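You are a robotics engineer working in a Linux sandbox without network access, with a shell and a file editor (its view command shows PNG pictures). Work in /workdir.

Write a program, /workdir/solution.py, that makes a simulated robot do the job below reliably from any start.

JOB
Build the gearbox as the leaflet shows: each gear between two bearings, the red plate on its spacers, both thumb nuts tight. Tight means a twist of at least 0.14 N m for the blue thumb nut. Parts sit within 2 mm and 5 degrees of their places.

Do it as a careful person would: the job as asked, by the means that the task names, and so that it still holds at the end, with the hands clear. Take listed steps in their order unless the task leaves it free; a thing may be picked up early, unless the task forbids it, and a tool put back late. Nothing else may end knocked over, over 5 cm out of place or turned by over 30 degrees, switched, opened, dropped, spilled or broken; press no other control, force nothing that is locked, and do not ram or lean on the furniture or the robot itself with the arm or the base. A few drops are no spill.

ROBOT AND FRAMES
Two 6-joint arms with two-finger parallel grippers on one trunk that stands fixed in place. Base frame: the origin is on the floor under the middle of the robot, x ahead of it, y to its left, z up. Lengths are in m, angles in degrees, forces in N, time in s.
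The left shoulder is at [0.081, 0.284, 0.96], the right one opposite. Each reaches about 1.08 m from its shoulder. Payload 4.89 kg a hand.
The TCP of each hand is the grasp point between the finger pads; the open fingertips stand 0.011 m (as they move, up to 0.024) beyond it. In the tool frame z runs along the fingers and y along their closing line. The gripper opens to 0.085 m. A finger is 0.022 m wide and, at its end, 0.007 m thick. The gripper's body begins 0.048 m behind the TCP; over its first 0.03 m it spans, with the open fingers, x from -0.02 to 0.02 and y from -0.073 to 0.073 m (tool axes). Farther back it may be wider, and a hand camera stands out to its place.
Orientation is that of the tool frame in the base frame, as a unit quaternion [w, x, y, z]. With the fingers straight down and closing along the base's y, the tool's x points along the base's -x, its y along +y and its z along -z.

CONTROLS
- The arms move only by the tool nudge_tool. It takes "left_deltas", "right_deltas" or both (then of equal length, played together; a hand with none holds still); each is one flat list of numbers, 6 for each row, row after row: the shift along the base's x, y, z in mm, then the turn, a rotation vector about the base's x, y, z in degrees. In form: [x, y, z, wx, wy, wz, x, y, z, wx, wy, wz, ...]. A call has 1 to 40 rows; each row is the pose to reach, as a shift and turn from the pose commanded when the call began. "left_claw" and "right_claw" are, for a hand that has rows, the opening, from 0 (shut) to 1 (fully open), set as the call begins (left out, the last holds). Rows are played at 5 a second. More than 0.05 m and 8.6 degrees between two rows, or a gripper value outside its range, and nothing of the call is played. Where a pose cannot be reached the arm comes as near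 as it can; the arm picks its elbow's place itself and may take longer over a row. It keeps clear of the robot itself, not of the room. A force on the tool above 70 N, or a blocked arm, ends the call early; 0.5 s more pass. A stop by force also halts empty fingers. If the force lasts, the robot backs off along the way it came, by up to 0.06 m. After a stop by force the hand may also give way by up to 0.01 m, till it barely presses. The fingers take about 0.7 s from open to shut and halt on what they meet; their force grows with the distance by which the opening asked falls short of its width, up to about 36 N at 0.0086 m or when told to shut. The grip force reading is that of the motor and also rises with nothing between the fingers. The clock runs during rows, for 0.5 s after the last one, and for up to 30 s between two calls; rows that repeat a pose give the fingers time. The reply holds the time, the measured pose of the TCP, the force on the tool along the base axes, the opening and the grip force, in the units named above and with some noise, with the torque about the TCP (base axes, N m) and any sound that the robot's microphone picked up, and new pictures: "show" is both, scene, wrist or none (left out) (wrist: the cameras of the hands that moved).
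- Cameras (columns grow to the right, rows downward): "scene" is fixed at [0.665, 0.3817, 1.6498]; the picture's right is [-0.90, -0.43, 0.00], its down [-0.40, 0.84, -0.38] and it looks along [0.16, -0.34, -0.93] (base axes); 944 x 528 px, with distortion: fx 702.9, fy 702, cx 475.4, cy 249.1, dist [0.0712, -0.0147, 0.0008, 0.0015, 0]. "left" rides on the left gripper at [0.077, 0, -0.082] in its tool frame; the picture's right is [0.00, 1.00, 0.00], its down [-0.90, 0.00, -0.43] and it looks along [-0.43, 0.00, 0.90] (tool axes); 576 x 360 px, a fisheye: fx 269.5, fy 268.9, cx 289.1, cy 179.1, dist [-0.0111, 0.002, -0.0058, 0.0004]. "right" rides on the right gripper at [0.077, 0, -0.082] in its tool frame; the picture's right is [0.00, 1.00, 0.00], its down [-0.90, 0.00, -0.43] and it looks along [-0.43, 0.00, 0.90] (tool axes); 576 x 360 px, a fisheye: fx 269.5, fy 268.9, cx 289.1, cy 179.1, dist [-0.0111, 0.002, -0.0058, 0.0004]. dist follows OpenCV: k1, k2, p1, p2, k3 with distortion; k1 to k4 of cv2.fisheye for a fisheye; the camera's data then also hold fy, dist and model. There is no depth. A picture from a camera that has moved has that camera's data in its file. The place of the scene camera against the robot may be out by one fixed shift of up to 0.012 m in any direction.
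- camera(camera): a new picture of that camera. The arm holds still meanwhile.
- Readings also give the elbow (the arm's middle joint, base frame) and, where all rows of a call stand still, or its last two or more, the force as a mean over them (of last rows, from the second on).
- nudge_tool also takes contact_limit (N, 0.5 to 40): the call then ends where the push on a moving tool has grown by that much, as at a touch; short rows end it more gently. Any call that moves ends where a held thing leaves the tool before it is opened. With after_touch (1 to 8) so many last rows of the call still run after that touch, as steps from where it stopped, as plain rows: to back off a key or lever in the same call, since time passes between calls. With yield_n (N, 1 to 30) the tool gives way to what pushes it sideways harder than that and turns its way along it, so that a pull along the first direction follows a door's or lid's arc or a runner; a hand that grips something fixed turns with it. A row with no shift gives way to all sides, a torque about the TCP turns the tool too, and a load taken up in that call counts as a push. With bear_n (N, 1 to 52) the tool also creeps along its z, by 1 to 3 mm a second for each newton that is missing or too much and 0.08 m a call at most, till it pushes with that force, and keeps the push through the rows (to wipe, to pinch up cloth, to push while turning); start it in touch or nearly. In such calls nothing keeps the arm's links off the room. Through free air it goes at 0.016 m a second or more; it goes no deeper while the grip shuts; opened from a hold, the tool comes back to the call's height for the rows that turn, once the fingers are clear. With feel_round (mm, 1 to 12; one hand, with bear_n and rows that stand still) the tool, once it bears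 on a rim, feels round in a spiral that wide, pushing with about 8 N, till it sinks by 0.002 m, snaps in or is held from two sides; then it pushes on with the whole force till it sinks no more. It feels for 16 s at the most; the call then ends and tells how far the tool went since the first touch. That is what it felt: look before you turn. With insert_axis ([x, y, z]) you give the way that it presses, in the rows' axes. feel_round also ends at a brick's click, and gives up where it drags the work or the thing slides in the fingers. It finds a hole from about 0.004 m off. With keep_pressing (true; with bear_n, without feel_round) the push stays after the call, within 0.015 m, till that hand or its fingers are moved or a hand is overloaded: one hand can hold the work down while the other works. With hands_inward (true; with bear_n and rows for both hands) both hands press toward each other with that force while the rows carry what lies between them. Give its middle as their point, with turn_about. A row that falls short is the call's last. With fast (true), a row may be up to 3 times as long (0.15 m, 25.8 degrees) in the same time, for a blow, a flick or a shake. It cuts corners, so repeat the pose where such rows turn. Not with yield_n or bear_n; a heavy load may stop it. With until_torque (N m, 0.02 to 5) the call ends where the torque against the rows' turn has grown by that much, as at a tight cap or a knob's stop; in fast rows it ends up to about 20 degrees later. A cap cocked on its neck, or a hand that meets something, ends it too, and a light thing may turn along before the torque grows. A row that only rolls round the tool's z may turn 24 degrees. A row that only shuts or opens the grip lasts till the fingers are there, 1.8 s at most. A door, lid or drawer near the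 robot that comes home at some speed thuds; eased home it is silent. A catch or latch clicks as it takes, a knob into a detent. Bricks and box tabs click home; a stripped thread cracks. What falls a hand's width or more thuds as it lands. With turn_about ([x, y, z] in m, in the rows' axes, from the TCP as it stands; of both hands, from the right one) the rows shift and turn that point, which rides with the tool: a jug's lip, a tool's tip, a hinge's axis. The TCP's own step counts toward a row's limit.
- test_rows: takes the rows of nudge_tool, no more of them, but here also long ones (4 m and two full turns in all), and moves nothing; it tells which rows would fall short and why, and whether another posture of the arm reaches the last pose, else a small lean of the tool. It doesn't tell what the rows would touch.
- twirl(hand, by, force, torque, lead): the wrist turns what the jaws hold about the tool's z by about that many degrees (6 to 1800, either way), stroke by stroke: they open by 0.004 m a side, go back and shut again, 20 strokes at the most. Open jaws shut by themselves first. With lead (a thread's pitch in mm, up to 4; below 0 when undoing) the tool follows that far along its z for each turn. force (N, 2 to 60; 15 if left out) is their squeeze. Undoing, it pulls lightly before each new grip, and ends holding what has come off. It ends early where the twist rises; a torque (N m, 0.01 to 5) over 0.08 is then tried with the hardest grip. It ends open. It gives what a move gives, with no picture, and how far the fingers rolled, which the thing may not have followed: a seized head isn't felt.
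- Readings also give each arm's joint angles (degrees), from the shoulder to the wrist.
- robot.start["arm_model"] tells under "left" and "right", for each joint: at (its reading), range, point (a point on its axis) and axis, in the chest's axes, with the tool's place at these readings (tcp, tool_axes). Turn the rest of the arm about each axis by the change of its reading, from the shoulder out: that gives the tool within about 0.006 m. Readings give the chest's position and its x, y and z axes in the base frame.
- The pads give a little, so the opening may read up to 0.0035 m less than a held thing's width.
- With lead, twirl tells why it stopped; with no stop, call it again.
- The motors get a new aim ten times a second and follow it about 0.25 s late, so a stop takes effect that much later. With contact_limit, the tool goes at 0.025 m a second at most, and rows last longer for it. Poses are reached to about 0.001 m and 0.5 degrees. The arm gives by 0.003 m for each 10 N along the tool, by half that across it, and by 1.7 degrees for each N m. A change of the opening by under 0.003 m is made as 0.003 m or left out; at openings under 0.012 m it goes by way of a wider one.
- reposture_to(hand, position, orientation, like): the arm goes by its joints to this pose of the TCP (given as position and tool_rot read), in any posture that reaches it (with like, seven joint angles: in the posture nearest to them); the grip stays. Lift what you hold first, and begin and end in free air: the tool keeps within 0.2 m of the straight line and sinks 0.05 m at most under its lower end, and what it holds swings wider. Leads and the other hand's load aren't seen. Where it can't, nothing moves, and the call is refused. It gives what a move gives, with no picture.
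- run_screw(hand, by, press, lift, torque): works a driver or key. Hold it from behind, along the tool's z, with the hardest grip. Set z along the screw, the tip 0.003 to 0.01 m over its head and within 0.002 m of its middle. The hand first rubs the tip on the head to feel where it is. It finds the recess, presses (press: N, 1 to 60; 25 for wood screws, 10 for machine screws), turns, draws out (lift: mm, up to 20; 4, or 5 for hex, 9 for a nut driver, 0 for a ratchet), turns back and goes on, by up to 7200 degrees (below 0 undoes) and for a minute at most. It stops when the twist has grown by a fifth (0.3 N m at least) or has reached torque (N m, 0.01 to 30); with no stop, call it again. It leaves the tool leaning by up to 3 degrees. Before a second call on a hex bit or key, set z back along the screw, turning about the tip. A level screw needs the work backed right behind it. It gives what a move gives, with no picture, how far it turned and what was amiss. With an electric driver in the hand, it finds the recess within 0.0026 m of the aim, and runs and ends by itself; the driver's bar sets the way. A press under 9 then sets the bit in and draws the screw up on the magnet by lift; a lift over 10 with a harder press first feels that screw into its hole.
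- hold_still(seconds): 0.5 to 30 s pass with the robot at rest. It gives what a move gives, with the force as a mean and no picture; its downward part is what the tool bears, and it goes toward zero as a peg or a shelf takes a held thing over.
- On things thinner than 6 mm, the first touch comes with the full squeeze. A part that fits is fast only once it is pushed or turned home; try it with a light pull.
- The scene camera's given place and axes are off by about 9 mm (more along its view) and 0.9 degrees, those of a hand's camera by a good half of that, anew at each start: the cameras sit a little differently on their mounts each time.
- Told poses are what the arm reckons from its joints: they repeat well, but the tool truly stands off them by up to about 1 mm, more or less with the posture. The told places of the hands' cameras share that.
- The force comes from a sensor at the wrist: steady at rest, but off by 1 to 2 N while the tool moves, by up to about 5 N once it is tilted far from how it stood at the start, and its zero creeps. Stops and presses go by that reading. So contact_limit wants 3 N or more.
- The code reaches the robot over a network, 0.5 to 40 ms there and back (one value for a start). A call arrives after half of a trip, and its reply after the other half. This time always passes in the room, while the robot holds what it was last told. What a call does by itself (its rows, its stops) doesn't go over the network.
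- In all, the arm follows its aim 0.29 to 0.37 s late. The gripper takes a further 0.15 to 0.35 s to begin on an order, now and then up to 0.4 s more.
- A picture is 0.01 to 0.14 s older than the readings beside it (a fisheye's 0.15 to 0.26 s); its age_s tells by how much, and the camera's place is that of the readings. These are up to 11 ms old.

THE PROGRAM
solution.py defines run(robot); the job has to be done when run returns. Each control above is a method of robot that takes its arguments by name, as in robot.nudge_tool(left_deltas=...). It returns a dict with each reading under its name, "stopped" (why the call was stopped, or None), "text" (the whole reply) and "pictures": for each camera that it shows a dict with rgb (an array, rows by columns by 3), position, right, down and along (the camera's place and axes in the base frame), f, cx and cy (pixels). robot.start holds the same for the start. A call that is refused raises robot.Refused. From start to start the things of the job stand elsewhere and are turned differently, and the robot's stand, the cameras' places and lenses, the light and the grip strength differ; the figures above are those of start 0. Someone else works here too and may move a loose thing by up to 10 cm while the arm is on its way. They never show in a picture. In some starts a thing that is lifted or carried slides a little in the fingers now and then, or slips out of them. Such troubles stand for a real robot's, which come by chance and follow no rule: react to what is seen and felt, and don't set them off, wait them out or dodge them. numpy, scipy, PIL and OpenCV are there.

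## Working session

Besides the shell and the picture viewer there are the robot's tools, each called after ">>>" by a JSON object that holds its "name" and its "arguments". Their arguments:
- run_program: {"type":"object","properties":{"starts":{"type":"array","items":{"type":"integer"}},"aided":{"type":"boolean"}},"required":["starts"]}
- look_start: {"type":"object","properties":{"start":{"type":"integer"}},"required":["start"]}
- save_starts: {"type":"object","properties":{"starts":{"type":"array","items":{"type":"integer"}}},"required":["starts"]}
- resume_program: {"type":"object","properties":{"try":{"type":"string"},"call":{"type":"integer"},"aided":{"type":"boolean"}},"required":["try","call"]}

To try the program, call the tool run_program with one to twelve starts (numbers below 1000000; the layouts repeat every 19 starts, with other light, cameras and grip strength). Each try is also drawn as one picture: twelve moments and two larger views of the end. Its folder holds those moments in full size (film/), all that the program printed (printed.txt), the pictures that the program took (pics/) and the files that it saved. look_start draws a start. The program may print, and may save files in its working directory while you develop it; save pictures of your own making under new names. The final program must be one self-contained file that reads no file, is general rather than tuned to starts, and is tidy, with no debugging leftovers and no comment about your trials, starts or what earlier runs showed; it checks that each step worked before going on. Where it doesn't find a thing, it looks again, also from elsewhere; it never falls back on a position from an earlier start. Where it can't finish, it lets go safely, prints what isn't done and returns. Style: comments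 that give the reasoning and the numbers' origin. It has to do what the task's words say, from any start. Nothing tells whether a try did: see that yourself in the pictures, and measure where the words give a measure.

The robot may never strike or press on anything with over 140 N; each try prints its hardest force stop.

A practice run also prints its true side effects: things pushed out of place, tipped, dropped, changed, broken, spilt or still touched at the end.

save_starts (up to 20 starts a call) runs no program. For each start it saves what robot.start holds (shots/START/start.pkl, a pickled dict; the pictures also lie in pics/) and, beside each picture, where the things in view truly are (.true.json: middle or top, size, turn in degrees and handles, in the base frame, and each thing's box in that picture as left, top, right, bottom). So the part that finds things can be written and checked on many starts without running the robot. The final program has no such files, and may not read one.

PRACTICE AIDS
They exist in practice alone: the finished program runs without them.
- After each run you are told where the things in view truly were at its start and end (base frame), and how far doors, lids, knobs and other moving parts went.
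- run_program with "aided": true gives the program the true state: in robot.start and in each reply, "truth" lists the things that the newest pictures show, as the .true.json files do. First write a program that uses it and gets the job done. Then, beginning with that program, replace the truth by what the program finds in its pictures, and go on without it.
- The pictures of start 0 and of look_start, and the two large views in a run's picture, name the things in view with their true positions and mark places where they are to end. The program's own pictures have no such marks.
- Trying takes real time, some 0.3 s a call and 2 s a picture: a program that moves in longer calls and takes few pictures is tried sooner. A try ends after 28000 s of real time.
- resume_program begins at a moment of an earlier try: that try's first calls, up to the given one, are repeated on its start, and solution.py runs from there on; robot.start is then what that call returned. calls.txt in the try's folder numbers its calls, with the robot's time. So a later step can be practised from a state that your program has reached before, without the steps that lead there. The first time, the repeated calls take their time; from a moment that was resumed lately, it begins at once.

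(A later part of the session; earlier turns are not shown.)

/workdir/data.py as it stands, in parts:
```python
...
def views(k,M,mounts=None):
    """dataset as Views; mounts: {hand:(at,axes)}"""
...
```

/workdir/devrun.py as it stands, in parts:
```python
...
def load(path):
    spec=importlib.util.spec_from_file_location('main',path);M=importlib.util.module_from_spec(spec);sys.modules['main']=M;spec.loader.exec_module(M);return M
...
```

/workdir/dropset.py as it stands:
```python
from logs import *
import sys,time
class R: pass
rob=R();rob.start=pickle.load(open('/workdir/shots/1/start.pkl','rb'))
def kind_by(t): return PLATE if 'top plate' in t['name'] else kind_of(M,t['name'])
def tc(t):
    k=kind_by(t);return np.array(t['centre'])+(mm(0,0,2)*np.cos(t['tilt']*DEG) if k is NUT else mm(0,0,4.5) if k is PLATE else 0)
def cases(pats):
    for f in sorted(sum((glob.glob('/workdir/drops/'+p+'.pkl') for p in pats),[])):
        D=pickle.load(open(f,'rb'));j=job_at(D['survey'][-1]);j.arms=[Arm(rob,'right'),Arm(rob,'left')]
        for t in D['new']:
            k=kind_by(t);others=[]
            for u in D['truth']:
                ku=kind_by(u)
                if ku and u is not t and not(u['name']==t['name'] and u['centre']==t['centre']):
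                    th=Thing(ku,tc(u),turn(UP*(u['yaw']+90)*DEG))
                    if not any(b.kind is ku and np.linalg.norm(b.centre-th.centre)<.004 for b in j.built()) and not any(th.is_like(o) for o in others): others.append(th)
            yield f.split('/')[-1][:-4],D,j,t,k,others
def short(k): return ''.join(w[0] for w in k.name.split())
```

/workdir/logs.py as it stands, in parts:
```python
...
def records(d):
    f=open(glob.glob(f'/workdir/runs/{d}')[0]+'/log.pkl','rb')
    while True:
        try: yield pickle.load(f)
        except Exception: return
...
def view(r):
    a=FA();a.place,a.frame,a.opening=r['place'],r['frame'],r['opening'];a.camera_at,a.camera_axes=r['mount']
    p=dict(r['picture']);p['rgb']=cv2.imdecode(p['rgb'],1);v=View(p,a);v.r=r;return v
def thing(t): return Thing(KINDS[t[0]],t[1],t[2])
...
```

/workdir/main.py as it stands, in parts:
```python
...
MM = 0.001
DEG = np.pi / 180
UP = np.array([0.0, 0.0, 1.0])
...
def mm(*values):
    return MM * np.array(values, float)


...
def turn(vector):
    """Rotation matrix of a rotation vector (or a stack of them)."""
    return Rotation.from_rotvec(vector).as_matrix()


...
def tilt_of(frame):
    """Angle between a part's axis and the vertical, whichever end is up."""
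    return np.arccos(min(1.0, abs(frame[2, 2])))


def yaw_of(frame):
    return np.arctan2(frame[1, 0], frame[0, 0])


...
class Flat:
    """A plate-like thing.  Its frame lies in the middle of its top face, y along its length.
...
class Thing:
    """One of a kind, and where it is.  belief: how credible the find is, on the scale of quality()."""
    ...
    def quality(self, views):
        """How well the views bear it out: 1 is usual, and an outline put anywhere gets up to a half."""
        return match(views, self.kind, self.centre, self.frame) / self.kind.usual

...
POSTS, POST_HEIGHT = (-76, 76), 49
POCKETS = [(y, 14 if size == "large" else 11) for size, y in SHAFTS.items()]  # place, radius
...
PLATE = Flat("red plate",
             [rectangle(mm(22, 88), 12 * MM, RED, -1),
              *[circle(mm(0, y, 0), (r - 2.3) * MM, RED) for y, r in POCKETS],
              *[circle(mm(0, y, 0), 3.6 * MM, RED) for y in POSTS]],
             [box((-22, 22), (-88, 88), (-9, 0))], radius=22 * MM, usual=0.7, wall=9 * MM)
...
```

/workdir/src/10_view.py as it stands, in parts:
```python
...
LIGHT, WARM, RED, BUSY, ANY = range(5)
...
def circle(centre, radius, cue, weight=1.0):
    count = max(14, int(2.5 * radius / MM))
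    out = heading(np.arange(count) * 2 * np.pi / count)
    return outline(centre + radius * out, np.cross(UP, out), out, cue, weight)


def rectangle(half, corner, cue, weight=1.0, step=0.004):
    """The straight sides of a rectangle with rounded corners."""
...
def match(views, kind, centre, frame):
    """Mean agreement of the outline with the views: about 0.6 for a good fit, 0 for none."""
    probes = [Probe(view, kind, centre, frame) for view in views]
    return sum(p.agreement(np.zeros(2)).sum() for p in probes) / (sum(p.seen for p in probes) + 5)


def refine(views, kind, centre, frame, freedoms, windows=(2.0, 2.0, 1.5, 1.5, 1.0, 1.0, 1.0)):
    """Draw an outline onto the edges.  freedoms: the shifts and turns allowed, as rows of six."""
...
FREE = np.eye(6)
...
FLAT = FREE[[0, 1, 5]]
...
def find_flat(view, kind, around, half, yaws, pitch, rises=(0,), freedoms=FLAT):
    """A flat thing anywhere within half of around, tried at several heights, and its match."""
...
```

```bash
cd /workdir; cat src/10_view.py; cat dev.py | head -80; cat mkdev.sh
```

```text
# ---------------------------------------------------------------- the gripper's shape

FULL_OPENING = 0.085


def tip_reach(opening):
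    """How far the fingertips stand beyond the TCP: they swing on a linkage (touched on a table)."""
    return np.interp(opening, [0.0, 0.012, 0.025, 0.038, 0.051, 0.064, 0.085],
                     [0.0238, 0.0245, 0.024, 0.0229, 0.0208, 0.018, 0.0111])


def finger_blocks(opening):
    """Convex pieces of both fingers in the tool frame, by their eight corners."""
    gap, tip = opening / 2 / MM, tip_reach(opening) / MM
    # Each between two cross-sections (half width, inner y, outer y, z in mm):
    # the thin end, the pad behind it, the linkage.
    pieces = [((11, gap, gap + 7, tip), (11, gap, gap + 7, tip - 6)),
              ((11, gap, gap + 14, tip - 7), (11, gap, gap + 14, tip - 38)),
              ((19, gap + 1, gap + 24, tip - 39), (19, 8, 58 + gap / 3, -58))]
    return MM * np.array([[(sx * half, side * y, z) for half, inner, outer, z in piece
                           for sx in (-1, 1) for y in (inner, outer)]
                          for piece in pieces for side in (-1, 1)])


def spread(corners, step):
    """Points all through a block given by eight corners, at most step apart."""
    points = corners.reshape(2, 2, 2, 3)
    for _ in range(3):
        count = int(np.linalg.norm(points[1] - points[0], axis=-1).max() / step) + 2
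        points = np.moveaxis(np.linspace(points[0], points[1], count), 0, 2)
    return points.reshape(-1, 3)


def box(xs, ys, zs):
    return MM * grid(xs, ys, zs)


# Behind the fingers, in the tool frame: knuckles, body and wrist, camera, cable plug.
HAND = np.vstack([spread(block, 0.016) for block in (
    box((-20, 20), (-73, 73), (-78, -48)), box((-40, 40), (-40, 40), (-200, -78)),
    box((60, 105), (-22, 22), (-125, -72)), box((-62, -30), (-18, 18), (-140, -90)))])


# ---------------------------------------------------------------- pictures

# Cues that an edge can show in.  The first four have a sign: brighter, warmer (orange against
# blue), redder or busier (as gear teeth are) on the outside.  ANY is an edge of either sign.
LIGHT, WARM, RED, BUSY, ANY = range(5)


def sample(image, pixels):
    """Bilinear values at an array of pixels; zero outside the image."""
    flat = np.float32(pixels).reshape(-1, 2)
    rows = np.zeros((len(flat) // 1024 + 1, 1024, 2), np.float32)  # remap wants a picture's shape
    rows.reshape(-1, 2)[:len(flat)] = flat
    values = cv2.remap(image, rows, None, cv2.INTER_LINEAR).reshape(-1, *image.shape[2:])
    return values[:len(flat)].reshape(pixels.shape[:-1] + image.shape[2:])


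def blur(image, sigma):
    return cv2.GaussianBlur(image, (0, 0), sigma)


def cue_images(rgb):
    """The signed cues, as ratios, which a shadow does not change."""
    red, green, blue = cv2.split(np.float32(rgb))
    grey = (red + green + blue) / 3
    light, level = np.log(grey + 12), blur(grey, 6) + 12
    slope = np.hypot(*np.gradient(blur(light, 0.7)))
    busy = np.log(1 + blur(slope, 1.3) / (np.median(slope) + 0.003))
    return light, (red - blue) / level, (red - green) / level, busy


def edge_fields(rgb, clear):
    """For each cue, the gradient over the strongest one nearby, so that faint edges count like
    strong ones.  For ANY the angle is doubled, which drops the sign."""
    fields = []
    for image in cue_images(rgb):
        dy, dx = np.gradient(blur(image, 0.7))
        size = np.hypot(dx, dy)
        grain = 2.5 * np.median(size[clear > 0]) + 0.004  # most of a picture is plain
        fields.append((dx + 1j * dy) * clear / (blur(cv2.dilate(size, np.ones((3, 3))), 1) + grain))
    fields.append(fields[LIGHT] ** 2 / (np.abs(fields[LIGHT]) + 0.05))
    return [np.float32(np.dstack([f.real, f.imag])) for f in fields]


class View:
    """One picture of a hand camera.  Its pose follows from the tool's pose and the arm's mount."""

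    def __init__(self, picture, arm):
        self.rgb, self.lens, self.arm = picture["rgb"], picture, arm
        self.tool, self.frame = arm.place, arm.frame
        # The pixels that show the scene: inside the lens's circle and off the fingers.
        self.clear = np.zeros(self.rgb.shape[:2], np.uint8)
        cv2.circle(self.clear, (int(picture["cx"]), int(picture["cy"])), int(1.04 * picture["f"]), 1, -1)
        self.clear[[0, 1, -2, -1]] = 0
        self.clear *= self.uncovered(self.tool + finger_blocks(arm.opening) @ self.frame.T)
        fields = np.vstack(edge_fields(self.rgb, self.clear))
        self.sharp, self.soft = np.int16(1000 * fields), np.int16(1000 * blur(fields, 1.3))

    @property
    def eye(self):
        return self.tool + self.frame @ self.arm.camera_at

    def project(self, points):
        """Pixels of points in the base frame, by OpenCV's fisheye model."""
        seen = (points - self.eye) @ (self.frame @ self.arm.camera_axes)
        off_axis = np.hypot(seen[..., 0], seen[..., 1]) + 1e-12
        angle = np.minimum(np.arctan2(off_axis, seen[..., 2]), 1.5)
        bent = angle * np.polyval(np.r_[self.lens["dist"][::-1], 1.0], angle * angle) / off_axis
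        return np.stack([seen[..., 0] * bent * self.lens["f"] + self.lens["cx"],
                         seen[..., 1] * bent * self.lens["fy"] + self.lens["cy"]], -1)

    def uncovered(self, blocks):
        """The pixels that these convex blocks leave free."""
        free = np.ones(self.rgb.shape[:2], np.uint8)
        for block in blocks:
            corners = cv2.convexHull(np.int32(np.round(self.project(block))))
            cv2.fillConvexPoly(free, corners, 0)
            cv2.polylines(free, [corners], True, 0, 4)
        return free

    def without(self, things):
        """The same view, in which what these things cover counts neither for nor against a fit."""
        view = copy.copy(self)
        view.clear = self.clear * self.uncovered(block for thing in things for block in thing.blocks())
        return view

    def wiped(self, things):
        """The same view, less the edges that these things account for, so that nothing else is
        made of them."""
        view, free = copy.copy(self), np.ones_like(self.clear)
        for thing in things:
            probe = Probe(self, thing.kind, thing.centre, thing.frame)
            for pixel in np.int32(probe.pixels[probe.agreement(np.zeros(2), soft=True) > 0.15] + 0.5):
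                cv2.circle(free, pixel.tolist(), 3, 0, -1)
        kept = np.tile(free, (ANY + 1, 1))[..., None]
        view.sharp, view.soft = self.sharp * kept, self.soft * kept
        return view

    def shows(self, points):
        return sample(self.clear, self.project(points)) > 0


# ---------------------------------------------------------------- fitting outlines

# An outline is an array with a row for each sample: point, tangent, outward, cue, weight.
POINT, TANGENT, OUTWARD, CUE, WEIGHT = slice(0, 3), slice(3, 6), slice(6, 9), 9, 10


def outline(points, tangents, outward, cue, weight=1.0):
    rows = np.empty((len(points), 11))
    rows[:, POINT], rows[:, TANGENT], rows[:, OUTWARD] = points, tangents, outward
    rows[:, CUE], rows[:, WEIGHT] = cue, weight
    return rows


def circle(centre, radius, cue, weight=1.0):
    count = max(14, int(2.5 * radius / MM))
    out = heading(np.arange(count) * 2 * np.pi / count)
    return outline(centre + radius * out, np.cross(UP, out), out, cue, weight)


def rectangle(half, corner, cue, weight=1.0, step=0.004):
    """The straight sides of a rectangle with rounded corners."""
    sides = []
    for across, along in (0, 1), (1, 0):
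        spots = np.linspace(-1, 1, int(2 * half[along] / step)) * (half[along] - corner)
        for out in np.eye(3)[across], -np.eye(3)[across]:
            points = half[across] * out + np.outer(spots, np.eye(3)[along])
            sides.append(outline(points, np.eye(3)[along], out, cue, weight))
    return np.vstack(sides)


class Probe:
    """A thing's outline as it would appear in one view."""

    def __init__(self, view, kind, centre, frame):
        self.view, self.centre = view, centre
        rows = kind.edges((view.eye - centre) @ frame)
        self.points = centre + rows[:, POINT] @ frame.T
        # Across the edge as the camera sees it, pointing outward.
        across = unit(np.cross(rows[:, TANGENT] @ frame.T, self.points - view.eye))
        across *= np.where(np.sum(across * (rows[:, OUTWARD] @ frame.T), 1) < 0, -1, 1)[:, None]
        self.pixels = view.project(self.points)
        step = (view.project(self.points + 1e-4 * across) - self.pixels) / 1e-4
        self.normal, self.pull = unit(step), across * np.linalg.norm(step, axis=1, keepdims=True)
        angle = np.arctan2(step[:, 1], step[:, 0]) * np.where(rows[:, CUE] == ANY, 2, 1)
        weights = rows[:, WEIGHT] * sample(view.clear, self.pixels)
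        self.expected = np.float32(heading(angle)[:, :2] * weights[:, None] / 1000)
        self.layer = np.float32(rows[:, CUE] * len(view.clear))
        self.seen = np.abs(weights).sum()

    def agreement(self, shifts, soft=False):
        """How well each sample meets an edge of its sort, for stacks of pixel shifts."""
        pixels = np.float32(self.pixels) + np.float32(shifts)
        pixels[..., 1] = np.clip(pixels[..., 1], 0, len(self.view.clear) - 1) + self.layer
        found = sample(self.view.soft if soft else self.view.sharp, pixels)
        return found[..., 0] * self.expected[:, 0] + found[..., 1] * self.expected[:, 1]

    def equations(self, window):
        """Normal equations for the shift and turn that bring the samples onto nearby edges."""
        offsets = np.linspace(-2.5, 2.5, 15) * window
        votes = np.maximum(self.agreement(offsets[:, None, None] * self.normal), 0) ** 3
        votes *= np.exp(-0.5 * (offsets[:, None] / window) ** 2)
        slopes = np.c_[self.pull, np.cross(self.points - self.centre, self.pull)]
        weights = np.sqrt(votes.sum(0)) + 1e-9
        return (slopes.T * weights) @ slopes, slopes.T @ (offsets @ votes / weights)


def match(views, kind, centre, frame):
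    """Mean agreement of the outline with the views: about 0.6 for a good fit, 0 for none."""
    probes = [Probe(view, kind, centre, frame) for view in views]
    return sum(p.agreement(np.zeros(2)).sum() for p in probes) / (sum(p.seen for p in probes) + 5)


def refine(views, kind, centre, frame, freedoms, windows=(2.0, 2.0, 1.5, 1.5, 1.0, 1.0, 1.0)):
    """Draw an outline onto the edges.  freedoms: the shifts and turns allowed, as rows of six."""
    for window in windows:
        # Damping keeps still what the pictures can't tell: 6 mm or 30 degrees weigh as a pixel.
        matrix, vector = np.diag([3e4] * 3 + [3.0] * 3), np.zeros(6)
        for view in views:
            more, further = Probe(view, kind, centre, frame).equations(window)
            matrix, vector = matrix + more, vector + further
        step = np.linalg.solve(freedoms @ matrix @ freedoms.T, freedoms @ vector) @ freedoms
        centre, frame = centre + step[:3], turn(step[3:]) @ frame
    return centre, frame


FREE = np.eye(6)
SLIDING = FREE[[0, 1]]
LEVEL = FREE[[0, 1, 2, 5]]
FLAT = FREE[[0, 1, 5]]


def search_flat(view, kind, around, half, yaws, pitch):
    """Best place and frame of a flat outline at around's height, by correlation in plan view."""
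    rows = kind.edges(UP)
    rim = int(np.linalg.norm(rows[:, :2], axis=1).max() / pitch) + 2
    xs, ys = (pitch * np.arange(-int(h / pitch) - rim, int(h / pitch) + rim + 1) for h in half)
    plan = around + np.stack(np.meshgrid(xs, ys, [0.0]), -1)[:, :, 0]
    pixels = view.project(plan)
    fields = edge_fields(sample(view.rgb, pixels), sample(view.clear, pixels))
    planes = np.array([blur(field, 1.2) for field in fields]).transpose(0, 3, 1, 2).copy()
    cues, best = rows[:, CUE].astype(int), (-np.inf,)
    for yaw in yaws:
        frame = turn(yaw * UP)
        cells = rim + np.int32(np.round(rows[:, POINT] @ frame.T / pitch))
        outward = rows[:, OUTWARD] @ frame.T
        angles = np.arctan2(outward[:, 1], outward[:, 0]) * np.where(cues == ANY, 2, 1)
        total = np.zeros((len(ys) - 2 * rim, len(xs) - 2 * rim), np.float32)
        for (x, y, _), cue, expected in zip(cells, cues, heading(angles) * rows[:, WEIGHT, None]):
            for plane, factor in zip(planes[cue], np.float32(expected)):
                total += factor * plane[y:y + total.shape[0], x:x + total.shape[1]]
        y, x = np.unravel_index(total.argmax(), total.shape)
        if total[y, x] > best[0]:
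            best = total[y, x], plan[y + rim, x + rim], frame
    return best[1:]


def find_flat(view, kind, around, half, yaws, pitch, rises=(0,), freedoms=FLAT):
    """A flat thing anywhere within half of around, tried at several heights, and its match."""
    poses = [refine([view], kind, *search_flat(view, kind, around + rise * UP, half, yaws, pitch),
                    freedoms, (3, 3, 2, 2, 1.5, 1)) for rise in rises]
    scores = [match([view], kind, *pose) for pose in poses]
    return Thing(kind, *poses[np.argmax(scores)]), max(scores)


import json,cv2,numpy as np
from scipy.spatial.transform import Rotation as Rot
class Cam:
    def __init__(s,d,rgb=None):
        s.d=d;s.rgb=rgb
        s.p=np.array(d['position'],float);M=np.array([d['right'],d['down'],d['along']],float).T
        u,_,vt=np.linalg.svd(M);s.R=u@vt
        s.f=np.array([d['f'],d.get('fy',d['f'])]);s.c=np.array([d['cx'],d['cy']]);s.k=np.array(d['dist']);s.fish=d['model']=='fisheye'
    def proj(s,P):
        q=(np.asarray(P,float)-s.p)@s.R
        x,y,z=q[...,0],q[...,1],q[...,2];k=s.k
        if s.fish:
            r=np.hypot(x,y)+1e-12;t=np.arctan2(r,z);t2=t*t
            g=t*(1+t2*(k[0]+t2*(k[1]+t2*(k[2]+t2*k[3]))))/r
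            u,v=x*g,y*g
        else:
            x=x/z;y=y/z;r2=x*x+y*y;g=1+r2*(k[0]+r2*(k[1]+r2*k[4]))
            u=x*g+2*k[2]*x*y+k[3]*(r2+2*x*x);v=y*g+k[2]*(r2+2*y*y)+2*k[3]*x*y
        return np.stack([u,v],-1)*s.f+s.c
    def top(s,c,z,half,res):
        xs=c[0]-np.arange(-half[0],half[0]+1e-9,res);ys=c[1]-np.arange(-half[1],half[1]+1e-9,res)
        X,Y=np.meshgrid(xs,ys,indexing='ij')
        uv=s.proj(np.stack([X,Y,np.full_like(X,z)],-1)).astype(np.float32)
        return cv2.remap(s.rgb,uv[...,0],uv[...,1],cv2.INTER_CUBIC)
def load(f):
    f=f.replace('.png','')
    return Cam(json.load(open(f+'.json')),cv2.imread(f+'.png')[...,::-1].copy())
#!/bin/bash
# usage: mkdev.sh "wrap options"
cd /workdir; ./build.sh || exit 1; mkdir -p frozen; f=frozen/main_$(date +%d%H%M%S).py; cp main.py $f
cat > solution.py <<EOF
import sys; sys.path.insert(0,'/workdir')
import devrun
def run(robot): devrun.wrap(devrun.load('/workdir/$f'),robot,$1)
EOF
```

```bash
cd /workdir; grep -n -i -E "red plate|PRINT" runs/042_start59/events.txt | cut -c1-260 | head -80; ls runs/042_start59 | head; cat devrun.py | head -120
```

```text
12:55 183 PRINT trouble: let go on purpose
33:107 331 PRINT trouble: let go on purpose
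62:177 519 PRINT trouble: let go on purpose
100:279 782 inspect left red plate [755.2  49.6 764.3] tilt 0.0 moved [-0.4 -0.3  0.7] err [ 0.2 -0.4  4.3] tilt 0
102:284 792 LETGO red plate [815.  50. 833.]
103:285 794 PRINT trouble: let go on purpose
104:290 804 home red plate 0 37 False err [ 0.7 -0.5 15.8] tilt 0
107:307 852 inspect left red plate [804.9  49.1 759.1] tilt 6.1 moved [ 0.1  1.9 -0.5] err [0.9 0.1 2.1] tilt 169
111:320 891 inspect left red plate [755.   49.1 762.6] tilt 5.2 moved [ 0.2 -0.3 -2.2] err [0.  0.1 2.6] tilt 180
125:347 969 PRINT trouble: the red plate did not go in
127:357 998 home red plate 0 37 False err [ 0.7 -0.7 15.8] tilt 0
130:374 1046 inspect left red plate [755.   49.8 762.5] tilt 7.6 moved [-0.8  0.2 -0.3] err [-0.  -0.2  2.5] tilt 180
132:379 1057 LETGO red plate [855.  50. 833.]
133:380 1058 PRINT trouble: let go on purpose
134:385 1067 home red plate 0 37 False err [ 0.  -0.5 -1.2] tilt 180
137:401 1115 PRINT trouble: the red plate is not where it was seen
138:405 1122 home red plate 0 37 True err [ 0.4 -0.  -1.2] tilt 180
143:426 1177 PRINT trouble: let go on purpose
167:491 1319 PRINT trouble: the thumb nut did not go in
204:604 1878 PRINT trouble: the thumb nut did not screw down
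223:664 2230 PRINT trouble: the thumb nut did not screw down
242:723 2564 PRINT trouble: the thumb nut did not screw down
260:781 2888 PRINT trouble: the thumb nut did not screw down
calls.txt
events.txt
film
film.png
log.pkl
pics
printed.txt
solution.py
"""dev wrapper: logs views and events around main.Job"""
import sys,pickle,time,inspect,numpy as np,cv2,importlib.util,os,shutil
def load(path):
    spec=importlib.util.spec_from_file_location('main',path);M=importlib.util.module_from_spec(spec);sys.modules['main']=M;spec.loader.exec_module(M);return M
def T3(t): return (t.kind.name,t.centre.copy(),t.frame.copy())
class Stop(Exception): pass
def wrap(M,robot,stop_after=None,patience=12,drop=0,tmax=2400,until=None,only=None,resume=None):
    np.set_printoptions(suppress=True,linewidth=200)
    M.PATIENCE=patience;MM=M.MM;DEG=M.DEG;log=open('log.pkl','wb');ev=open('events.txt','w');S=dict(n=0,job=None,truth={})
    def E(*a):
        t=S['job'].arms[0].reply['t'] if S['job'] else 0
        if t>tmax and a[0]!='PRINT': raise Stop
        print('%d %.0f'%(S['n'],t),*a,file=ev,flush=True)
    oc=M.Arm._call
    def _call(self,control,**o):
        r=oc(self,control,**o);S['n']+=1
        ex=[l for l in self.reply['text'].split('\n') if not l.startswith(('t:','left','right','chest','stops so far')) and 'changed by as much' not in l]
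        if ex or 'hand' in o: E('  call',self.name,[x[:160] for x in ex],np.round(self.place,4),self.reply[self.name+'_wrist_torque'] if 'hand' in o else '')
        return r
    M.Arm._call=_call
    ol=M.Arm.look
    def look(self,*a,**k):
        v=ol(self,*a,**k);j=S['job'];pic=dict(self.reply['pictures'][self.name]);pic['rgb']=cv2.imencode('.png',pic['rgb'])[1]
        tag=[f.function for f in inspect.stack(0) if f.function in('prepare','calibrate','survey','inspect','fit','is_home','tighten','place','set_down','track_base','resight')][0]
        v.n=S['n']
        pickle.dump(dict(n=S['n'],tag=tag,hand=self.name,picture=pic,place=self.place.copy(),frame=self.frame.copy(),opening=self.opening,offset=self.offset.copy(),
            mount=(self.camera_at,self.camera_axes),held=self.held and T3(self.held),base=j.base and T3(j.base),board=j.board and T3(j.board),placed=[M.STEPS.index(s) for s in j.placed],
            loose=[T3(t) for t in j.loose],truth=self.reply.get('truth')),log);log.flush()
        return v
    M.Arm.look=look
    def err(th,reply):
        T=[t for t in reply.get('truth') or [] if t['name'].split()[-1]==th.kind.name.split()[-1] or th.kind.name=='spacer' and 'spacer' in t['name']]
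        if not T: return ''
        t=min(T,key=lambda t:np.linalg.norm(t['centre']-th.centre));return 'err %s tilt %s'%(np.round((th.centre-t['centre'])/MM,1),t['tilt'])
    def hook(cls,name,after):
        o=getattr(cls,name)
        def f(self,*a,**k):
            r=o(self,*a,**k);x=after(self,r,*a,**k);return r if x is None else x
        setattr(cls,name,f)
    oi=M.Job.__init__
    def init(self,r):
        S['job']=self
        if not resume: return oi(self,r)
        now=r.start;r.start=pickle.load(open('/workdir/shots/1/start.pkl','rb'));oi(self,r);r.start=now
        f=open('/workdir/runs/%s/log.pkl'%resume[0],'rb');recs=[]
        while True:
            try: recs.append(pickle.load(f))
            except Exception: break
        recs=[x for x in recs if x['n']<=resume[1]];last=recs[-1]
        for a in self.arms:
            x=[x for x in recs if x['hand']==a.name][-1];a.camera_at,a.camera_axes=x['mount'];a.offset=x['offset'];a._read(now)
        if last['hand']!=self.arms[0].name: self.arms.reverse()
        self.board=M.Thing(M.BOARD,*last['board'][1:]);self.base=self.first_base=M.Thing(M.BASE,*last['base'][1:]);self.placed=[M.STEPS[i] for i in last['placed']]
        self.prepare=lambda:None
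    M.Job.__init__=init
    hook(M.Job,'calibrate',lambda s,r,arm:E('cal',arm.name,np.round(r.centre/MM,2),'yaw %.2f'%(M.yaw_of(r.frame)/DEG),np.round(arm.camera_at/MM,1)))
    def sv(s,r):
        E('survey','; '.join('%s %s %.0f'%(''.join(w[0] for w in t.kind.name.split()),np.round(t.centre/MM).astype(int),M.tilt_of(t.frame)/DEG) for t in s.loose))
        if stop_after=='survey': raise Stop
    hook(M.Job,'survey',sv)
    hook(M.Job,'inspect',lambda s,r,arm,part,yaw:E('inspect',arm.name,r.kind.name,np.round(r.centre/MM,1),'tilt %.1f'%(M.tilt_of(r.frame)/DEG),'moved',np.round((r.centre-part.centre)/MM,1),err(r,arm.reply)))
    hook(M.Job,'pick',lambda s,r,plan,part:E('pick',plan.arm.name,'grip %.0f'%plan.arm.reply[plan.arm.name+'_grip_force'],'lean %.0f'%(np.arcsin(np.clip(plan.pick.hold.frame[0,2],-1,1))/DEG),'cost %.1f'%plan.cost,plan.final,'gap',plan.arm.opening))
    hook(M.Arm,'feel',lambda s,r,place,frame:E(' feel %.1f'%(r/MM),'lat',np.round((s.place-place)[:2]/MM,1),s.reply[s.name+'_ft_force'],'' if s.reply['stopped'] else 'NO TOUCH'))
    olh=M.locate_held
    def lh(view,part):
        r=olh(view,part);E(' held',np.round((r.centre-part.centre)@view.frame/MM,1),'%.1f'%(M.turn_between(part.frame,r.frame)@view.frame[:,1]/DEG),'q %.2f/%.2f'%(r.quality([view]),part.quality([view])),err(part,view.arm.reply));return r
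    M.locate_held=lh
    ot=M.Job.track_base
    def tb(s,arm,view):
        b=s.base;r=ot(s,arm,view);E(' base',np.round((s.base.centre-b.centre)[:2]/MM,2),np.round(s.base.centre[:2]/MM,2),'yaw %.2f'%(M.yaw_of(s.base.frame)/DEG),'LOST' if s.base is b else '');return r
    M.Job.track_base=tb
    def ih(s,r,step):
        E('home',step.kind.name,step.y,step.z,r,err(s.goal(step),s.arms[0].reply))
    hook(M.Job,'is_home',ih)
    rng=np.random.default_rng(0 if resume else int(robot.start['pictures']['right']['rgb'].sum()))
    of=M.Job.fit
    def fit(s,plan,step):
        if rng.random()<drop and (only is None or step.kind.name in only):
            arm=plan.arm;poses=[];last=(arm.place,arm.frame)
            for stop in s.route(arm,plan.put.place,plan.put.frame): poses+=[last]*bool(poses)+arm.leg(last,stop,.045);last=stop
            poses+=[last];k=rng.integers(min(2,len(poses)-1),len(poses))
            arm.go(*s.route(arm,*poses[k]));E('LETGO',step.kind.name,np.round(arm.in_hand().centre/MM))
            arm.move(poses[min(k+3,len(poses)-1)],opening=arm.opening+.008,settle=2)
            raise M.Trouble('let go on purpose')
        return of(s,plan,step)
    M.Job.fit=fit
    oa=M.Job.advance
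    def adv(s):
        if until and len(s.placed)>=until: raise Stop
        return oa(s)
    M.Job.advance=adv
    M.print=lambda *a:(E('PRINT',*a),print('[%d]'%S['n'],*a))
    t0=time.time()
    try: M.run(robot)
    except Stop: pass
    print('real %.0f s, sim %.0f s'%(time.time()-t0,S['job'].arms[0].reply['t']))
```

```bash
cd /workdir; cat logs.py; cat t_search.py; sed -n 98,140p runs/042_start59/events.txt | cut -c1-200
```

```text
import pickle,glob,json,numpy as np,cv2
import main as M
from main import *
from data import sheet,draw,kind_of
KINDS={k.name:k for k in(SMALL_BEARING,LARGE_BEARING,SMALL_GEAR,MEDIUM_GEAR,LARGE_GEAR,SPACER,NUT,PLATE,BASE,BOARD)}
def records(d):
    f=open(glob.glob(f'/workdir/runs/{d}')[0]+'/log.pkl','rb')
    while True:
        try: yield pickle.load(f)
        except Exception: return
class FA: pass
def view(r):
    a=FA();a.place,a.frame,a.opening=r['place'],r['frame'],r['opening'];a.camera_at,a.camera_axes=r['mount']
    p=dict(r['picture']);p['rgb']=cv2.imdecode(p['rgb'],1);v=View(p,a);v.r=r;return v
def thing(t): return Thing(KINDS[t[0]],t[1],t[2])
def job_at(r):
    j=Job.__new__(Job);j.base=thing(r['base']);j.board=thing(r['board']);j.placed=[STEPS[i] for i in r['placed']];j.doubts=[];j.leaflet=None;j.loose=[thing(t) for t in r['loose']];return j
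def first_survey(d):
    out=[]
    for r in records(d):
        if r['tag']=='survey': out.append(r)
        elif out: break
    return out[:12]
def truth_of(rs):
    T={}
    for r in rs:
        for t in r['truth'] or []: T[(t['name'],tuple(t['centre']))]=t
    return list(T.values())
def start_truth(d):
    k=int(d.split('start')[1])%19;T={}
    for f in glob.glob(f'/workdir/shots/{k}/pics/*.true.json'):
        for t in json.load(open(f))['things']: T[(t['name'],tuple(t['centre']))]=t
    return list(T.values())
from dropset import *
for name,D,j,t,k,others in cases(sys.argv[1:] or ['*']):
    c=tc(t);rel=(c-j.base.centre)@j.base.frame/MM
    if not(abs(rel[0])<45 and abs(rel[1])<100) and t['tilt']<3 and k is not MEDIUM_GEAR: continue
    t0=time.time();V=[view(r) for r in D['survey']]
    j.leaflet=j.find_leaflet(V);j.loose=[o for o in others if o.kind is PLATE]
    W=[v.wiped([*j.built(),*[o for o in others if o.kind is PLATE or SEARCH_ORDER.index(o.kind)<SEARCH_ORDER.index(k)]]) for v in V]
    Q=[];ol=M.locate;g=j.ground()
    def loc(*a):
        p,q=ol(*a);whole=any(a[0][0] is v for v in V) if a[0] else False
        if not whole or p.centre[2]>g.height(p.centre): Q.append((p,q,whole))
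        return p,q
    M.locate=loc;count=sum(s.kind is k and s not in j.placed for s in STEPS);F=j.search(V,W,k,count);M.locate=ol
    real=[c]+[o.centre for o in others if o.kind is k]
    def best(whole,true): return max([q for p,q,w in Q if w==whole and (np.linalg.norm(p.centre-c)<.012 if true else not any(np.linalg.norm(p.centre-o)<.012 for o in real))],default=0)
    print('%-16s %-3s %-16s tilt %3d true %.2f/%.2f false %.2f/%.2f %s %.0fs'%(name,short(k),np.round(rel).astype(int),t['tilt'],best(False,1),best(True,1),best(False,0),best(True,0),
        'listed' if any(np.linalg.norm(p.centre-c)<.012 for p in F) else 'LOST',time.time()-t0),flush=True)
276 773 home spacer 76 14 True err [ 0.2  0.4 -0.2] tilt 0
277 775  base [0.44 0.09] [875.65  49.46] yaw 0.11 
279 782 inspect left red plate [755.2  49.6 764.3] tilt 0.0 moved [-0.4 -0.3  0.7] err [ 0.2 -0.4  4.3] tilt 0
283 790 pick left grip 35 lean 0 cost 0.4 True gap 0.044
284 792 LETGO red plate [815.  50. 833.]
285 794 PRINT trouble: let go on purpose
290 804 home red plate 0 37 False err [ 0.7 -0.5 15.8] tilt 0
303 832 survey rp [805  47 760] 0; tn [959  10 756] 0; tn [959  90 756] 0
305 845  base [-0.05  0.17] [875.6   49.63] yaw 0.26 
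307 852 inspect left red plate [804.9  49.1 759.1] tilt 6.1 moved [ 0.1  1.9 -0.5] err [0.9 0.1 2.1] tilt 169
311 862 pick left grip 35 lean 0 cost 5.6 False gap 0.0448
315 879  feel -0.7 lat [ 0.2 -0. ] [-0.2, 0.1, 0.5] NO TOUCH
318 884  base [ 0.08 -0.32] [875.68  49.31] yaw 0.32 
320 891 inspect left red plate [755.   49.1 762.6] tilt 5.2 moved [ 0.2 -0.3 -2.2] err [0.  0.1 2.6] tilt 180
324 900 pick left grip 34 lean 0 cost 0.7 True gap 0.0444
325 903  held [0.3 0.  0.3] -0.5 q 0.89/0.89 err [ 0.6 -0.1  1.7] tilt 175
327 910  feel 4.2 lat [ 0.1 -0.1] [-0.7, 0.0, 0.0] 
329 918  feel 4.4 lat [ 0.2 -0.1] [-0.6, -0.5, 0.0] 
331 924  feel 6.9 lat [0.1 0.7] [-0.5, 0.6, -0.8] 
333 929  feel 17.6 lat [ 0.  -0.3] [-0.7, 0.7, -0.2] 
335 936  feel 4.0 lat [ 0.4 -0. ] [-0.4, -0.4, 0.7] 
337 943  feel 4.4 lat [-0.3 -0.8] [-0.6, -0.4, -0.1] 
339 948  feel 19.2 lat [0.7 0.4] [0.3, -0.1, 0.1] 
341 953  feel 9.2 lat [-0.6 -0.2] [-0.2, 0.4, -1.6] 
343 961  feel 3.8 lat [ 0.3 -0.3] [-0.1, -0.1, -1.2] 
345 965  feel 17.5 lat [-0.4  1.1] [-1.7, 1.0, -0.4] 
347 969  feel 17.5 lat [0.4 1.1] [0.0, 1.3, -0.2] 
347 969 PRINT trouble: the red plate did not go in
353 990  feel -1.7 lat [ 0.4 -0.3] [-0.3, 0.2, 0.8] 
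357 998 home red plate 0 37 False err [ 0.7 -0.7 15.8] tilt 0
370 1025 survey rp [756  50 763] 0; tn [959  90 757] 0; tn [959  10 756] 0
372 1039  base [-0.65  0.2 ] [875.03  49.5 ] yaw 0.74 
374 1046 inspect left red plate [755.   49.8 762.5] tilt 7.6 moved [-0.8  0.2 -0.3] err [-0.  -0.2  2.5] tilt 180
378 1055 pick left grip 34 lean 0 cost 0.9 True gap 0.0448
379 1057 LETGO red plate [855.  50. 833.]
380 1058 PRINT trouble: let go on purpose
385 1067 home red plate 0 37 False err [ 0.  -0.5 -1.2] tilt 180
398 1094 survey rp [887  52 767] 0; tn [959  10 756] 0; tn [959  90 756] 0
399 1108  base [0.37 0.46] [875.4   49.96] yaw 0.14 
401 1115 PRINT trouble: the red plate is not where it was seen
405 1122 home red plate 0 37 True err [ 0.4 -0.  -1.2] tilt 180
418 1150 survey tn [959  10 755] 0; tn [959  90 755] 0
420 1166 inspect left thumb nut [958.2  89.6 756.8] tilt 0.0 moved [-1.  -0.2  1.8] err [ 0.2 -0.4  1.8] tilt 0
```

```bash
cd /workdir; export OMP_NUM_THREADS=1 OPENBLAS_NUM_THREADS=1; cat > t_flip.py <<'EOF'
from logs import *
R=[r for r in records('042_start59') if r['n'] in (278,279,306,307,319,320,404,405)]
print([(r['n'],r['tag']) for r in R])
ims=[]
for r in R:
    v=view(r);im=v.rgb[:, 60:520]
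    ims.append(im)
rows=[np.hstack(ims[i:i+4]) for i in range(0,len(ims),4)]
cv2.imwrite('v/flip1.png',np.vstack(rows)[...,::-1])
EOF
python3 t_flip.py
```

```text
[(278, 'inspect'), (279, 'inspect'), (306, 'inspect'), (307, 'inspect'), (319, 'inspect'), (320, 'inspect'), (404, 'is_home'), (405, 'is_home')]
```

View /workdir/v/flip1.png

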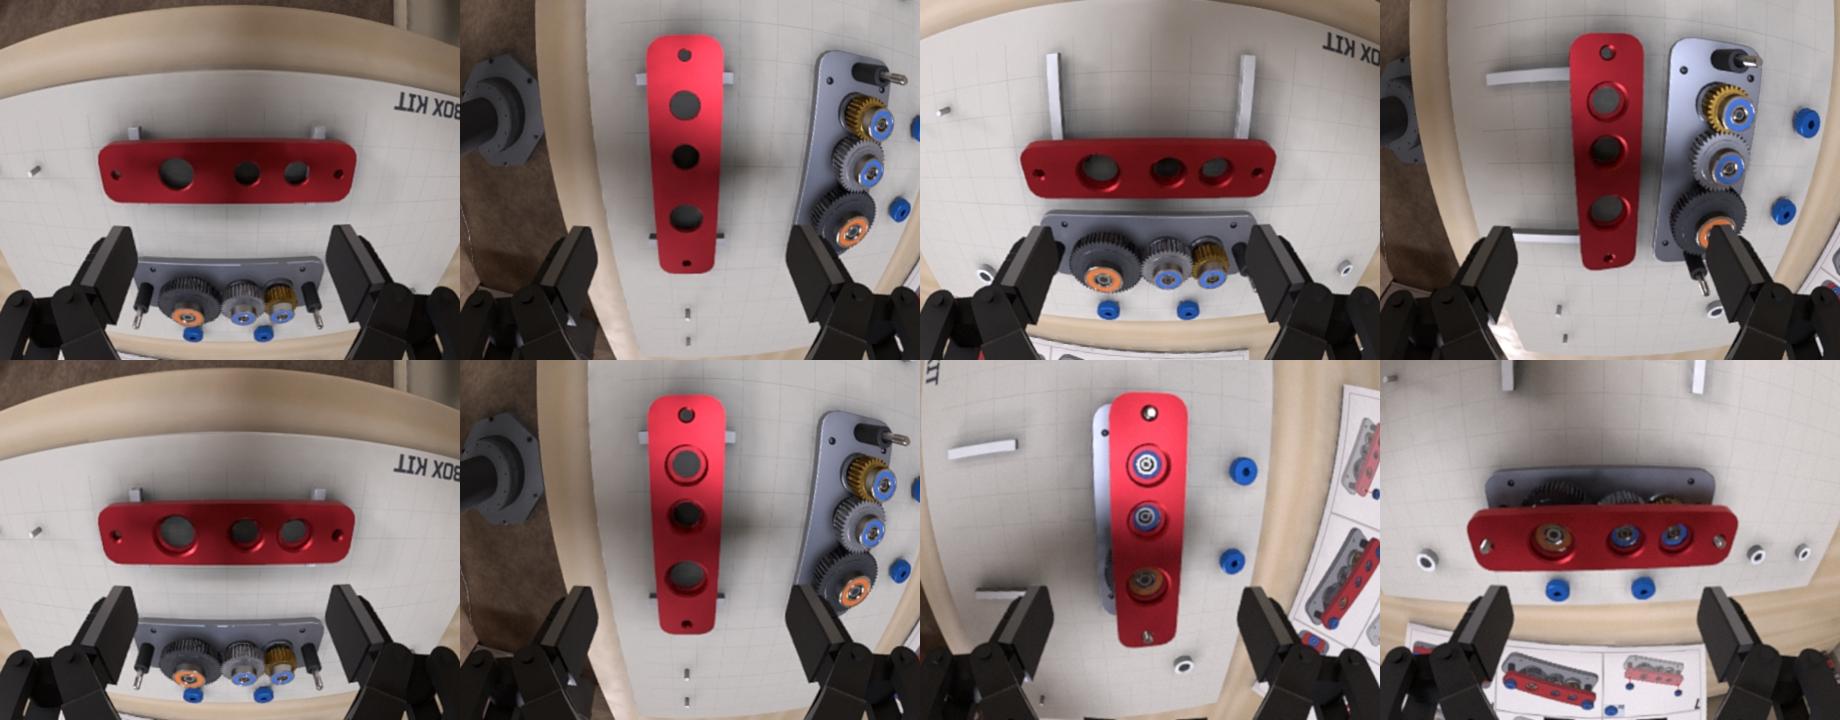

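```bash
cd /workdir; export OMP_NUM_THREADS=1 OPENBLAS_NUM_THREADS=1; cat > mk_plates.py <<'EOF'
from logs import *
import os
out=[]
for d in sorted(glob.glob('runs/*/log.pkl')):
    name=d.split('/')[1];prev=None
    if int(name[:3])<22: continue
    for r in records(name):
        if r['tag']=='inspect' and len(r['placed'])==11:
            if prev is not None and prev['n']==r['n']-1:
                T=[t for t in r['truth'] or [] if 'red' in t['name']]
                out.append((name,prev,r,T[0] if T else None));prev=None
            else: prev=r
        else: prev=None
pickle.dump(out,open('plates.pkl','wb'))
print(len(out),[(n,r['n'],t['tilt']) for n,_,r,t in out if t and t['tilt']>3])
EOF
timeout 550 python3 mk_plates.py; tail -n +67 search_b.txt
```

```text
113 []
027_start3_166   lg  [ 93 -95   9]    tilt 154 true 0.95/0.00 false 0.35/0.00 listed 5s
027_start3_261   sb  [-27 117  -3]    tilt 180 true 0.99/0.00 false 0.47/0.00 listed 3s
027_start3_324   s   [-44  -2   7]    tilt   0 true 0.95/0.00 false 0.40/0.00 listed 3s
027_start4_085   mg  [30 94  9]       tilt   0 true 1.09/0.00 false 0.47/0.00 listed 5s
027_start4_113   mg  [23 44 18]       tilt  49 true 0.00/0.72 false 0.80/0.50 listed 52s
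027_start4_333   tn  [21 48 47]       tilt   0 true 0.70/0.76 false 0.42/0.00 listed 38s
```

```bash
cd /workdir; export OMP_NUM_THREADS=1 OPENBLAS_NUM_THREADS=1; cat > t_flip2.py <<'EOF'
from logs import *
P=pickle.load(open('plates.pkl','rb'))
print({t['name'] for _,_,r,_ in P for t in r['truth'] or []})
for n,a,r,_ in P:
    T=[t for t in r['truth'] or [] if 'plate' in t['name'] and 'base' not in t['name']]
    if T and T[0]['tilt']>3: print(n,r['n'],T[0]['tilt'])
EOF
python3 t_flip2.py
```

```text
{'large gear', 'small sealed bearing', 'spacer sleeve', 'blue thumb nut', 'medium gear', 'large sealed bearing', 'small gear', 'gearbox kit board', 'gearbox leaflet', 'gearbox base plate', 'gearbox top plate'}
029_start9 215 20
029_start9 238 19
032_start8 17 11
034_start8 17 11
042_start57 320 169
042_start57 374 180
042_start57 403 11
042_start59 307 169
042_start59 320 180
042_start59 374 180
042_start59 401 180
```

```bash
cd /workdir; export OMP_NUM_THREADS=1 OPENBLAS_NUM_THREADS=1; cat > t_flip3.py <<'EOF'
from logs import *
P=pickle.load(open('plates.pkl','rb'));D=[]
for n,a,r,_ in P:
    T=[t for t in r['truth'] or [] if t['name']=='gearbox top plate']
    part=[thing(t) for t in r['loose'] if t[0]=='red plate']
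    if not part: continue
    part=part[0];views=[view(a),view(r)]
    yaws = yaw_of(part.frame) + (np.arange(-6, 7, 2)[:, None] + [0, 180]).ravel() * DEG
    seen, _ = find_flat(views[-1], PLATE, part.centre, (0.02, 0.02), yaws, MM)
    seen = Thing(PLATE, *refine(views, PLATE, seen.centre, seen.frame, FREE))
    if tilt_of(seen.frame) < 2 * DEG: seen.frame = turn(yaw_of(seen.frame) * UP)
    D.append((n,a,r,T[0] if T else None,(seen.centre,seen.frame),seen.quality(views)))
pickle.dump(D,open('plates2.pkl','wb'))
print([(n,r['n'],t and t['tilt'],round(q,2)) for n,a,r,t,p,q in D if q<.8 or t and t['tilt']>3])
EOF
timeout 550 python3 t_flip3.py
```

```text
[('029_start9', 215, 20, np.float64(1.18)), ('029_start9', 238, 19, np.float64(1.2)), ('032_start8', 17, 11, np.float64(1.28)), ('034_start8', 17, 11, np.float64(1.27)), ('042_start57', 320, 169, np.float64(1.04)), ('042_start57', 374, 180, np.float64(1.08)), ('042_start57', 403, 11, np.float64(1.28)), ('042_start59', 307, 169, np.float64(1.02)), ('042_start59', 320, 180, np.float64(1.06)), ('042_start59', 374, 180, np.float64(1.07)), ('042_start59', 401, 180, np.float64(0.28))]
```

```bash
cd /workdir; export OMP_NUM_THREADS=1 OPENBLAS_NUM_THREADS=1; cat > t_flip4.py <<'EOF'
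from logs import *
np.set_printoptions(suppress=True,linewidth=220,precision=2)
D=pickle.load(open('plates2.pkl','rb'))
RIM=Flat('x',[rectangle(mm(22,88),12*MM,RED,-1),*[circle(mm(0,y,0),3.6*MM,RED) for y in POSTS]],wall=9*MM)
F=[]
for n,a,r,t,p,q in D:
    if t and t['tilt']==180 and q>.5:
        V=[view(a),view(r)];c=p[0].copy();c[2]=r['board'][1][2]+17*MM
        pose=refine(V,RIM,c,turn(yaw_of(p[1])*UP),FLAT);F.append((V,pose));print(n,r['n'],pose[0],t['centre'],match(V,RIM,*pose))
for cue,nm in (RED,'RED'),(LIGHT,'LIGHT'),(ANY,'ANY'):
    print(nm,np.arange(-3,2.6,.5))
    for z in (0,-1,-2,-3,-4,-5,-6,-7,-9):
        print(z,np.array([np.mean([match(V,Flat('x',[circle(mm(0,y,z),(r+d)*MM,cue) for y,r in POCKETS]),*pose) for V,pose in F]) for d in np.arange(-3,2.6,.5)]))
EOF
timeout 550 python3 t_flip4.py
```

```text
042_start57 374 [0.75 0.05 0.77] [0.754, 0.05, 0.76] 0.866323667913145
042_start59 320 [0.76 0.05 0.76] [0.755, 0.049, 0.76] 0.8717277771213301
042_start59 374 [0.76 0.05 0.76] [0.755, 0.05, 0.76] 0.8711276885877725
RED [-3.  -2.5 -2.  -1.5 -1.  -0.5  0.   0.5  1.   1.5  2.   2.5]
0 [0.33 0.33 0.34 0.34 0.33 0.31 0.3  0.31 0.36 0.39 0.37 0.26]
-1 [0.42 0.41 0.39 0.36 0.33 0.29 0.27 0.28 0.33 0.38 0.37 0.27]
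-2 [0.52 0.51 0.47 0.4  0.33 0.26 0.22 0.23 0.29 0.35 0.35 0.27]
-3 [0.63 0.62 0.56 0.46 0.34 0.23 0.17 0.17 0.24 0.31 0.32 0.25]
-4 [0.72 0.72 0.66 0.53 0.37 0.22 0.13 0.12 0.18 0.25 0.27 0.22]
-5 [0.79 0.81 0.73 0.59 0.4  0.24 0.12 0.09 0.13 0.19 0.22 0.19]
-6 [0.82 0.86 0.79 0.63 0.44 0.26 0.14 0.08 0.09 0.13 0.16 0.14]
-7 [0.82 0.87 0.81 0.67 0.48 0.3  0.16 0.09 0.07 0.09 0.1  0.1 ]
-9 [0.72 0.78 0.76 0.68 0.54 0.38 0.24 0.13 0.08 0.05 0.05 0.04]
LIGHT [-3.  -2.5 -2.  -1.5 -1.  -0.5  0.   0.5  1.   1.5  2.   2.5]
0 [-0.02 -0.03 -0.03 -0.01  0.03  0.07  0.11  0.18  0.3   0.41  0.42  0.31]
-1 [ 0.02 -0.02 -0.06 -0.07 -0.05  0.02  0.1   0.19  0.31  0.41  0.41  0.32]
-2 [ 0.07  0.01 -0.06 -0.1  -0.09 -0.04  0.05  0.17  0.3   0.4   0.4   0.33]
-3 [ 0.12  0.06 -0.03 -0.09 -0.1  -0.07 -0.    0.1   0.25  0.37  0.4   0.33]
-4 [ 0.14  0.11  0.02 -0.04 -0.06 -0.06 -0.04  0.03  0.17  0.31  0.37  0.34]
-5 [ 0.12  0.12  0.07  0.03 -0.   -0.03 -0.06 -0.03  0.08  0.23  0.32  0.33]
-6 [ 0.08  0.11  0.11  0.09  0.06  0.01 -0.04 -0.05  0.02  0.14  0.24  0.29]
-7 [ 0.05  0.1   0.13  0.12  0.1   0.05 -0.   -0.04 -0.01  0.07  0.16  0.23]
-9 [0.03 0.11 0.13 0.11 0.09 0.06 0.04 0.02 0.02 0.04 0.07 0.11]
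ANY [-3.  -2.5 -2.  -1.5 -1.  -0.5  0.   0.5  1.   1.5  2.   2.5]
0 [0.19 0.24 0.27 0.3  0.34 0.38 0.41 0.38 0.36 0.45 0.5  0.39]
-1 [0.18 0.25 0.3  0.31 0.32 0.35 0.42 0.41 0.37 0.41 0.45 0.36]
-2 [0.19 0.25 0.3  0.31 0.31 0.35 0.42 0.42 0.37 0.39 0.4  0.32]
-3 [0.25 0.27 0.27 0.26 0.28 0.37 0.44 0.42 0.35 0.35 0.36 0.3 ]
-4 [0.3  0.34 0.27 0.19 0.23 0.36 0.46 0.42 0.33 0.3  0.32 0.28]
-5 [0.33 0.37 0.31 0.18 0.18 0.31 0.43 0.43 0.34 0.27 0.27 0.26]
-6 [0.35 0.37 0.32 0.23 0.18 0.24 0.36 0.4  0.35 0.27 0.24 0.24]
-7 [0.34 0.36 0.32 0.26 0.21 0.21 0.27 0.33 0.33 0.29 0.24 0.22]
-9 [0.26 0.32 0.32 0.27 0.23 0.21 0.2  0.21 0.23 0.25 0.23 0.2 ]
```

```bash
cd /workdir; export OMP_NUM_THREADS=1 OPENBLAS_NUM_THREADS=1; cat > t_flip5.py <<'EOF'
from logs import *
np.set_printoptions(suppress=True,linewidth=220,precision=2)
D=pickle.load(open('plates2.pkl','rb'))
def plate(depth): return Flat('x',[rectangle(mm(22,88),12*MM,RED,-1),*[circle(mm(0,y,-depth),(r-2.3)*MM,RED) for y,r in POCKETS],*[circle(mm(0,y,0),3.6*MM,RED) for y in POSTS]],wall=9*MM)
U=plate(7);RIMS=Flat('x',[circle(mm(0,y,0),(r+2)*MM,ANY) for y,r in POCKETS]);N=[]
for n,a,r,t,p,q in D:
    V=[view(a),view(r)];pu=refine(V,U,*p,FREE);d=match(V,U,*pu)-match(V,PLATE,*p);rim=match(V,RIMS,*pu)
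    if t and t['tilt']>3: print(n,r['n'],t['tilt'],'q %.2f diff %.2f rim %.2f tilt %.1f'%(q,d,rim,tilt_of(pu[1])/DEG),(pu[0]-t['centre'])/MM)
    else: N.append((d,rim))
N=np.array(N);print(np.percentile(N,[0,5,50,95,100],axis=0))
EOF
timeout 550 python3 t_flip5.py
```

```text
029_start9 215 20 q 1.18 diff -0.20 rim -0.01 tilt 21.0 [ 2.39 -0.54  3.6 ]
029_start9 238 19 q 1.20 diff -0.17 rim 0.01 tilt 21.3 [1.77 1.21 2.22]
032_start8 17 11 q 1.28 diff -0.11 rim -0.04 tilt 9.5 [-1.08  0.45  5.76]
034_start8 17 11 q 1.27 diff -0.11 rim -0.05 tilt 8.6 [-1.14  0.35  5.94]
042_start57 320 169 q 1.04 diff 0.14 rim 0.44 tilt 11.6 [ 1.18 -0.23  4.04]
042_start57 374 180 q 1.08 diff 0.12 rim 0.51 tilt 1.0 [-0.04 -0.1   5.75]
042_start57 403 11 q 1.28 diff -0.18 rim -0.02 tilt 11.0 [ 1.49 -1.3   5.06]
042_start59 307 169 q 1.02 diff 0.15 rim 0.46 tilt 12.7 [ 1.57 -0.79  3.45]
042_start59 320 180 q 1.06 diff 0.15 rim 0.45 tilt 1.2 [ 0.32 -0.68  4.17]
042_start59 374 180 q 1.07 diff 0.14 rim 0.46 tilt 0.8 [ 0.32 -0.91  4.56]
042_start59 401 180 q 0.28 diff -0.01 rim 0.03 tilt 8.0 [  4.14   3.54 -24.2 ]
[[-0.16 -0.09]
 [-0.15 -0.07]
 [-0.13 -0.04]
 [-0.1  -0.02]
 [-0.1  -0.  ]]
```

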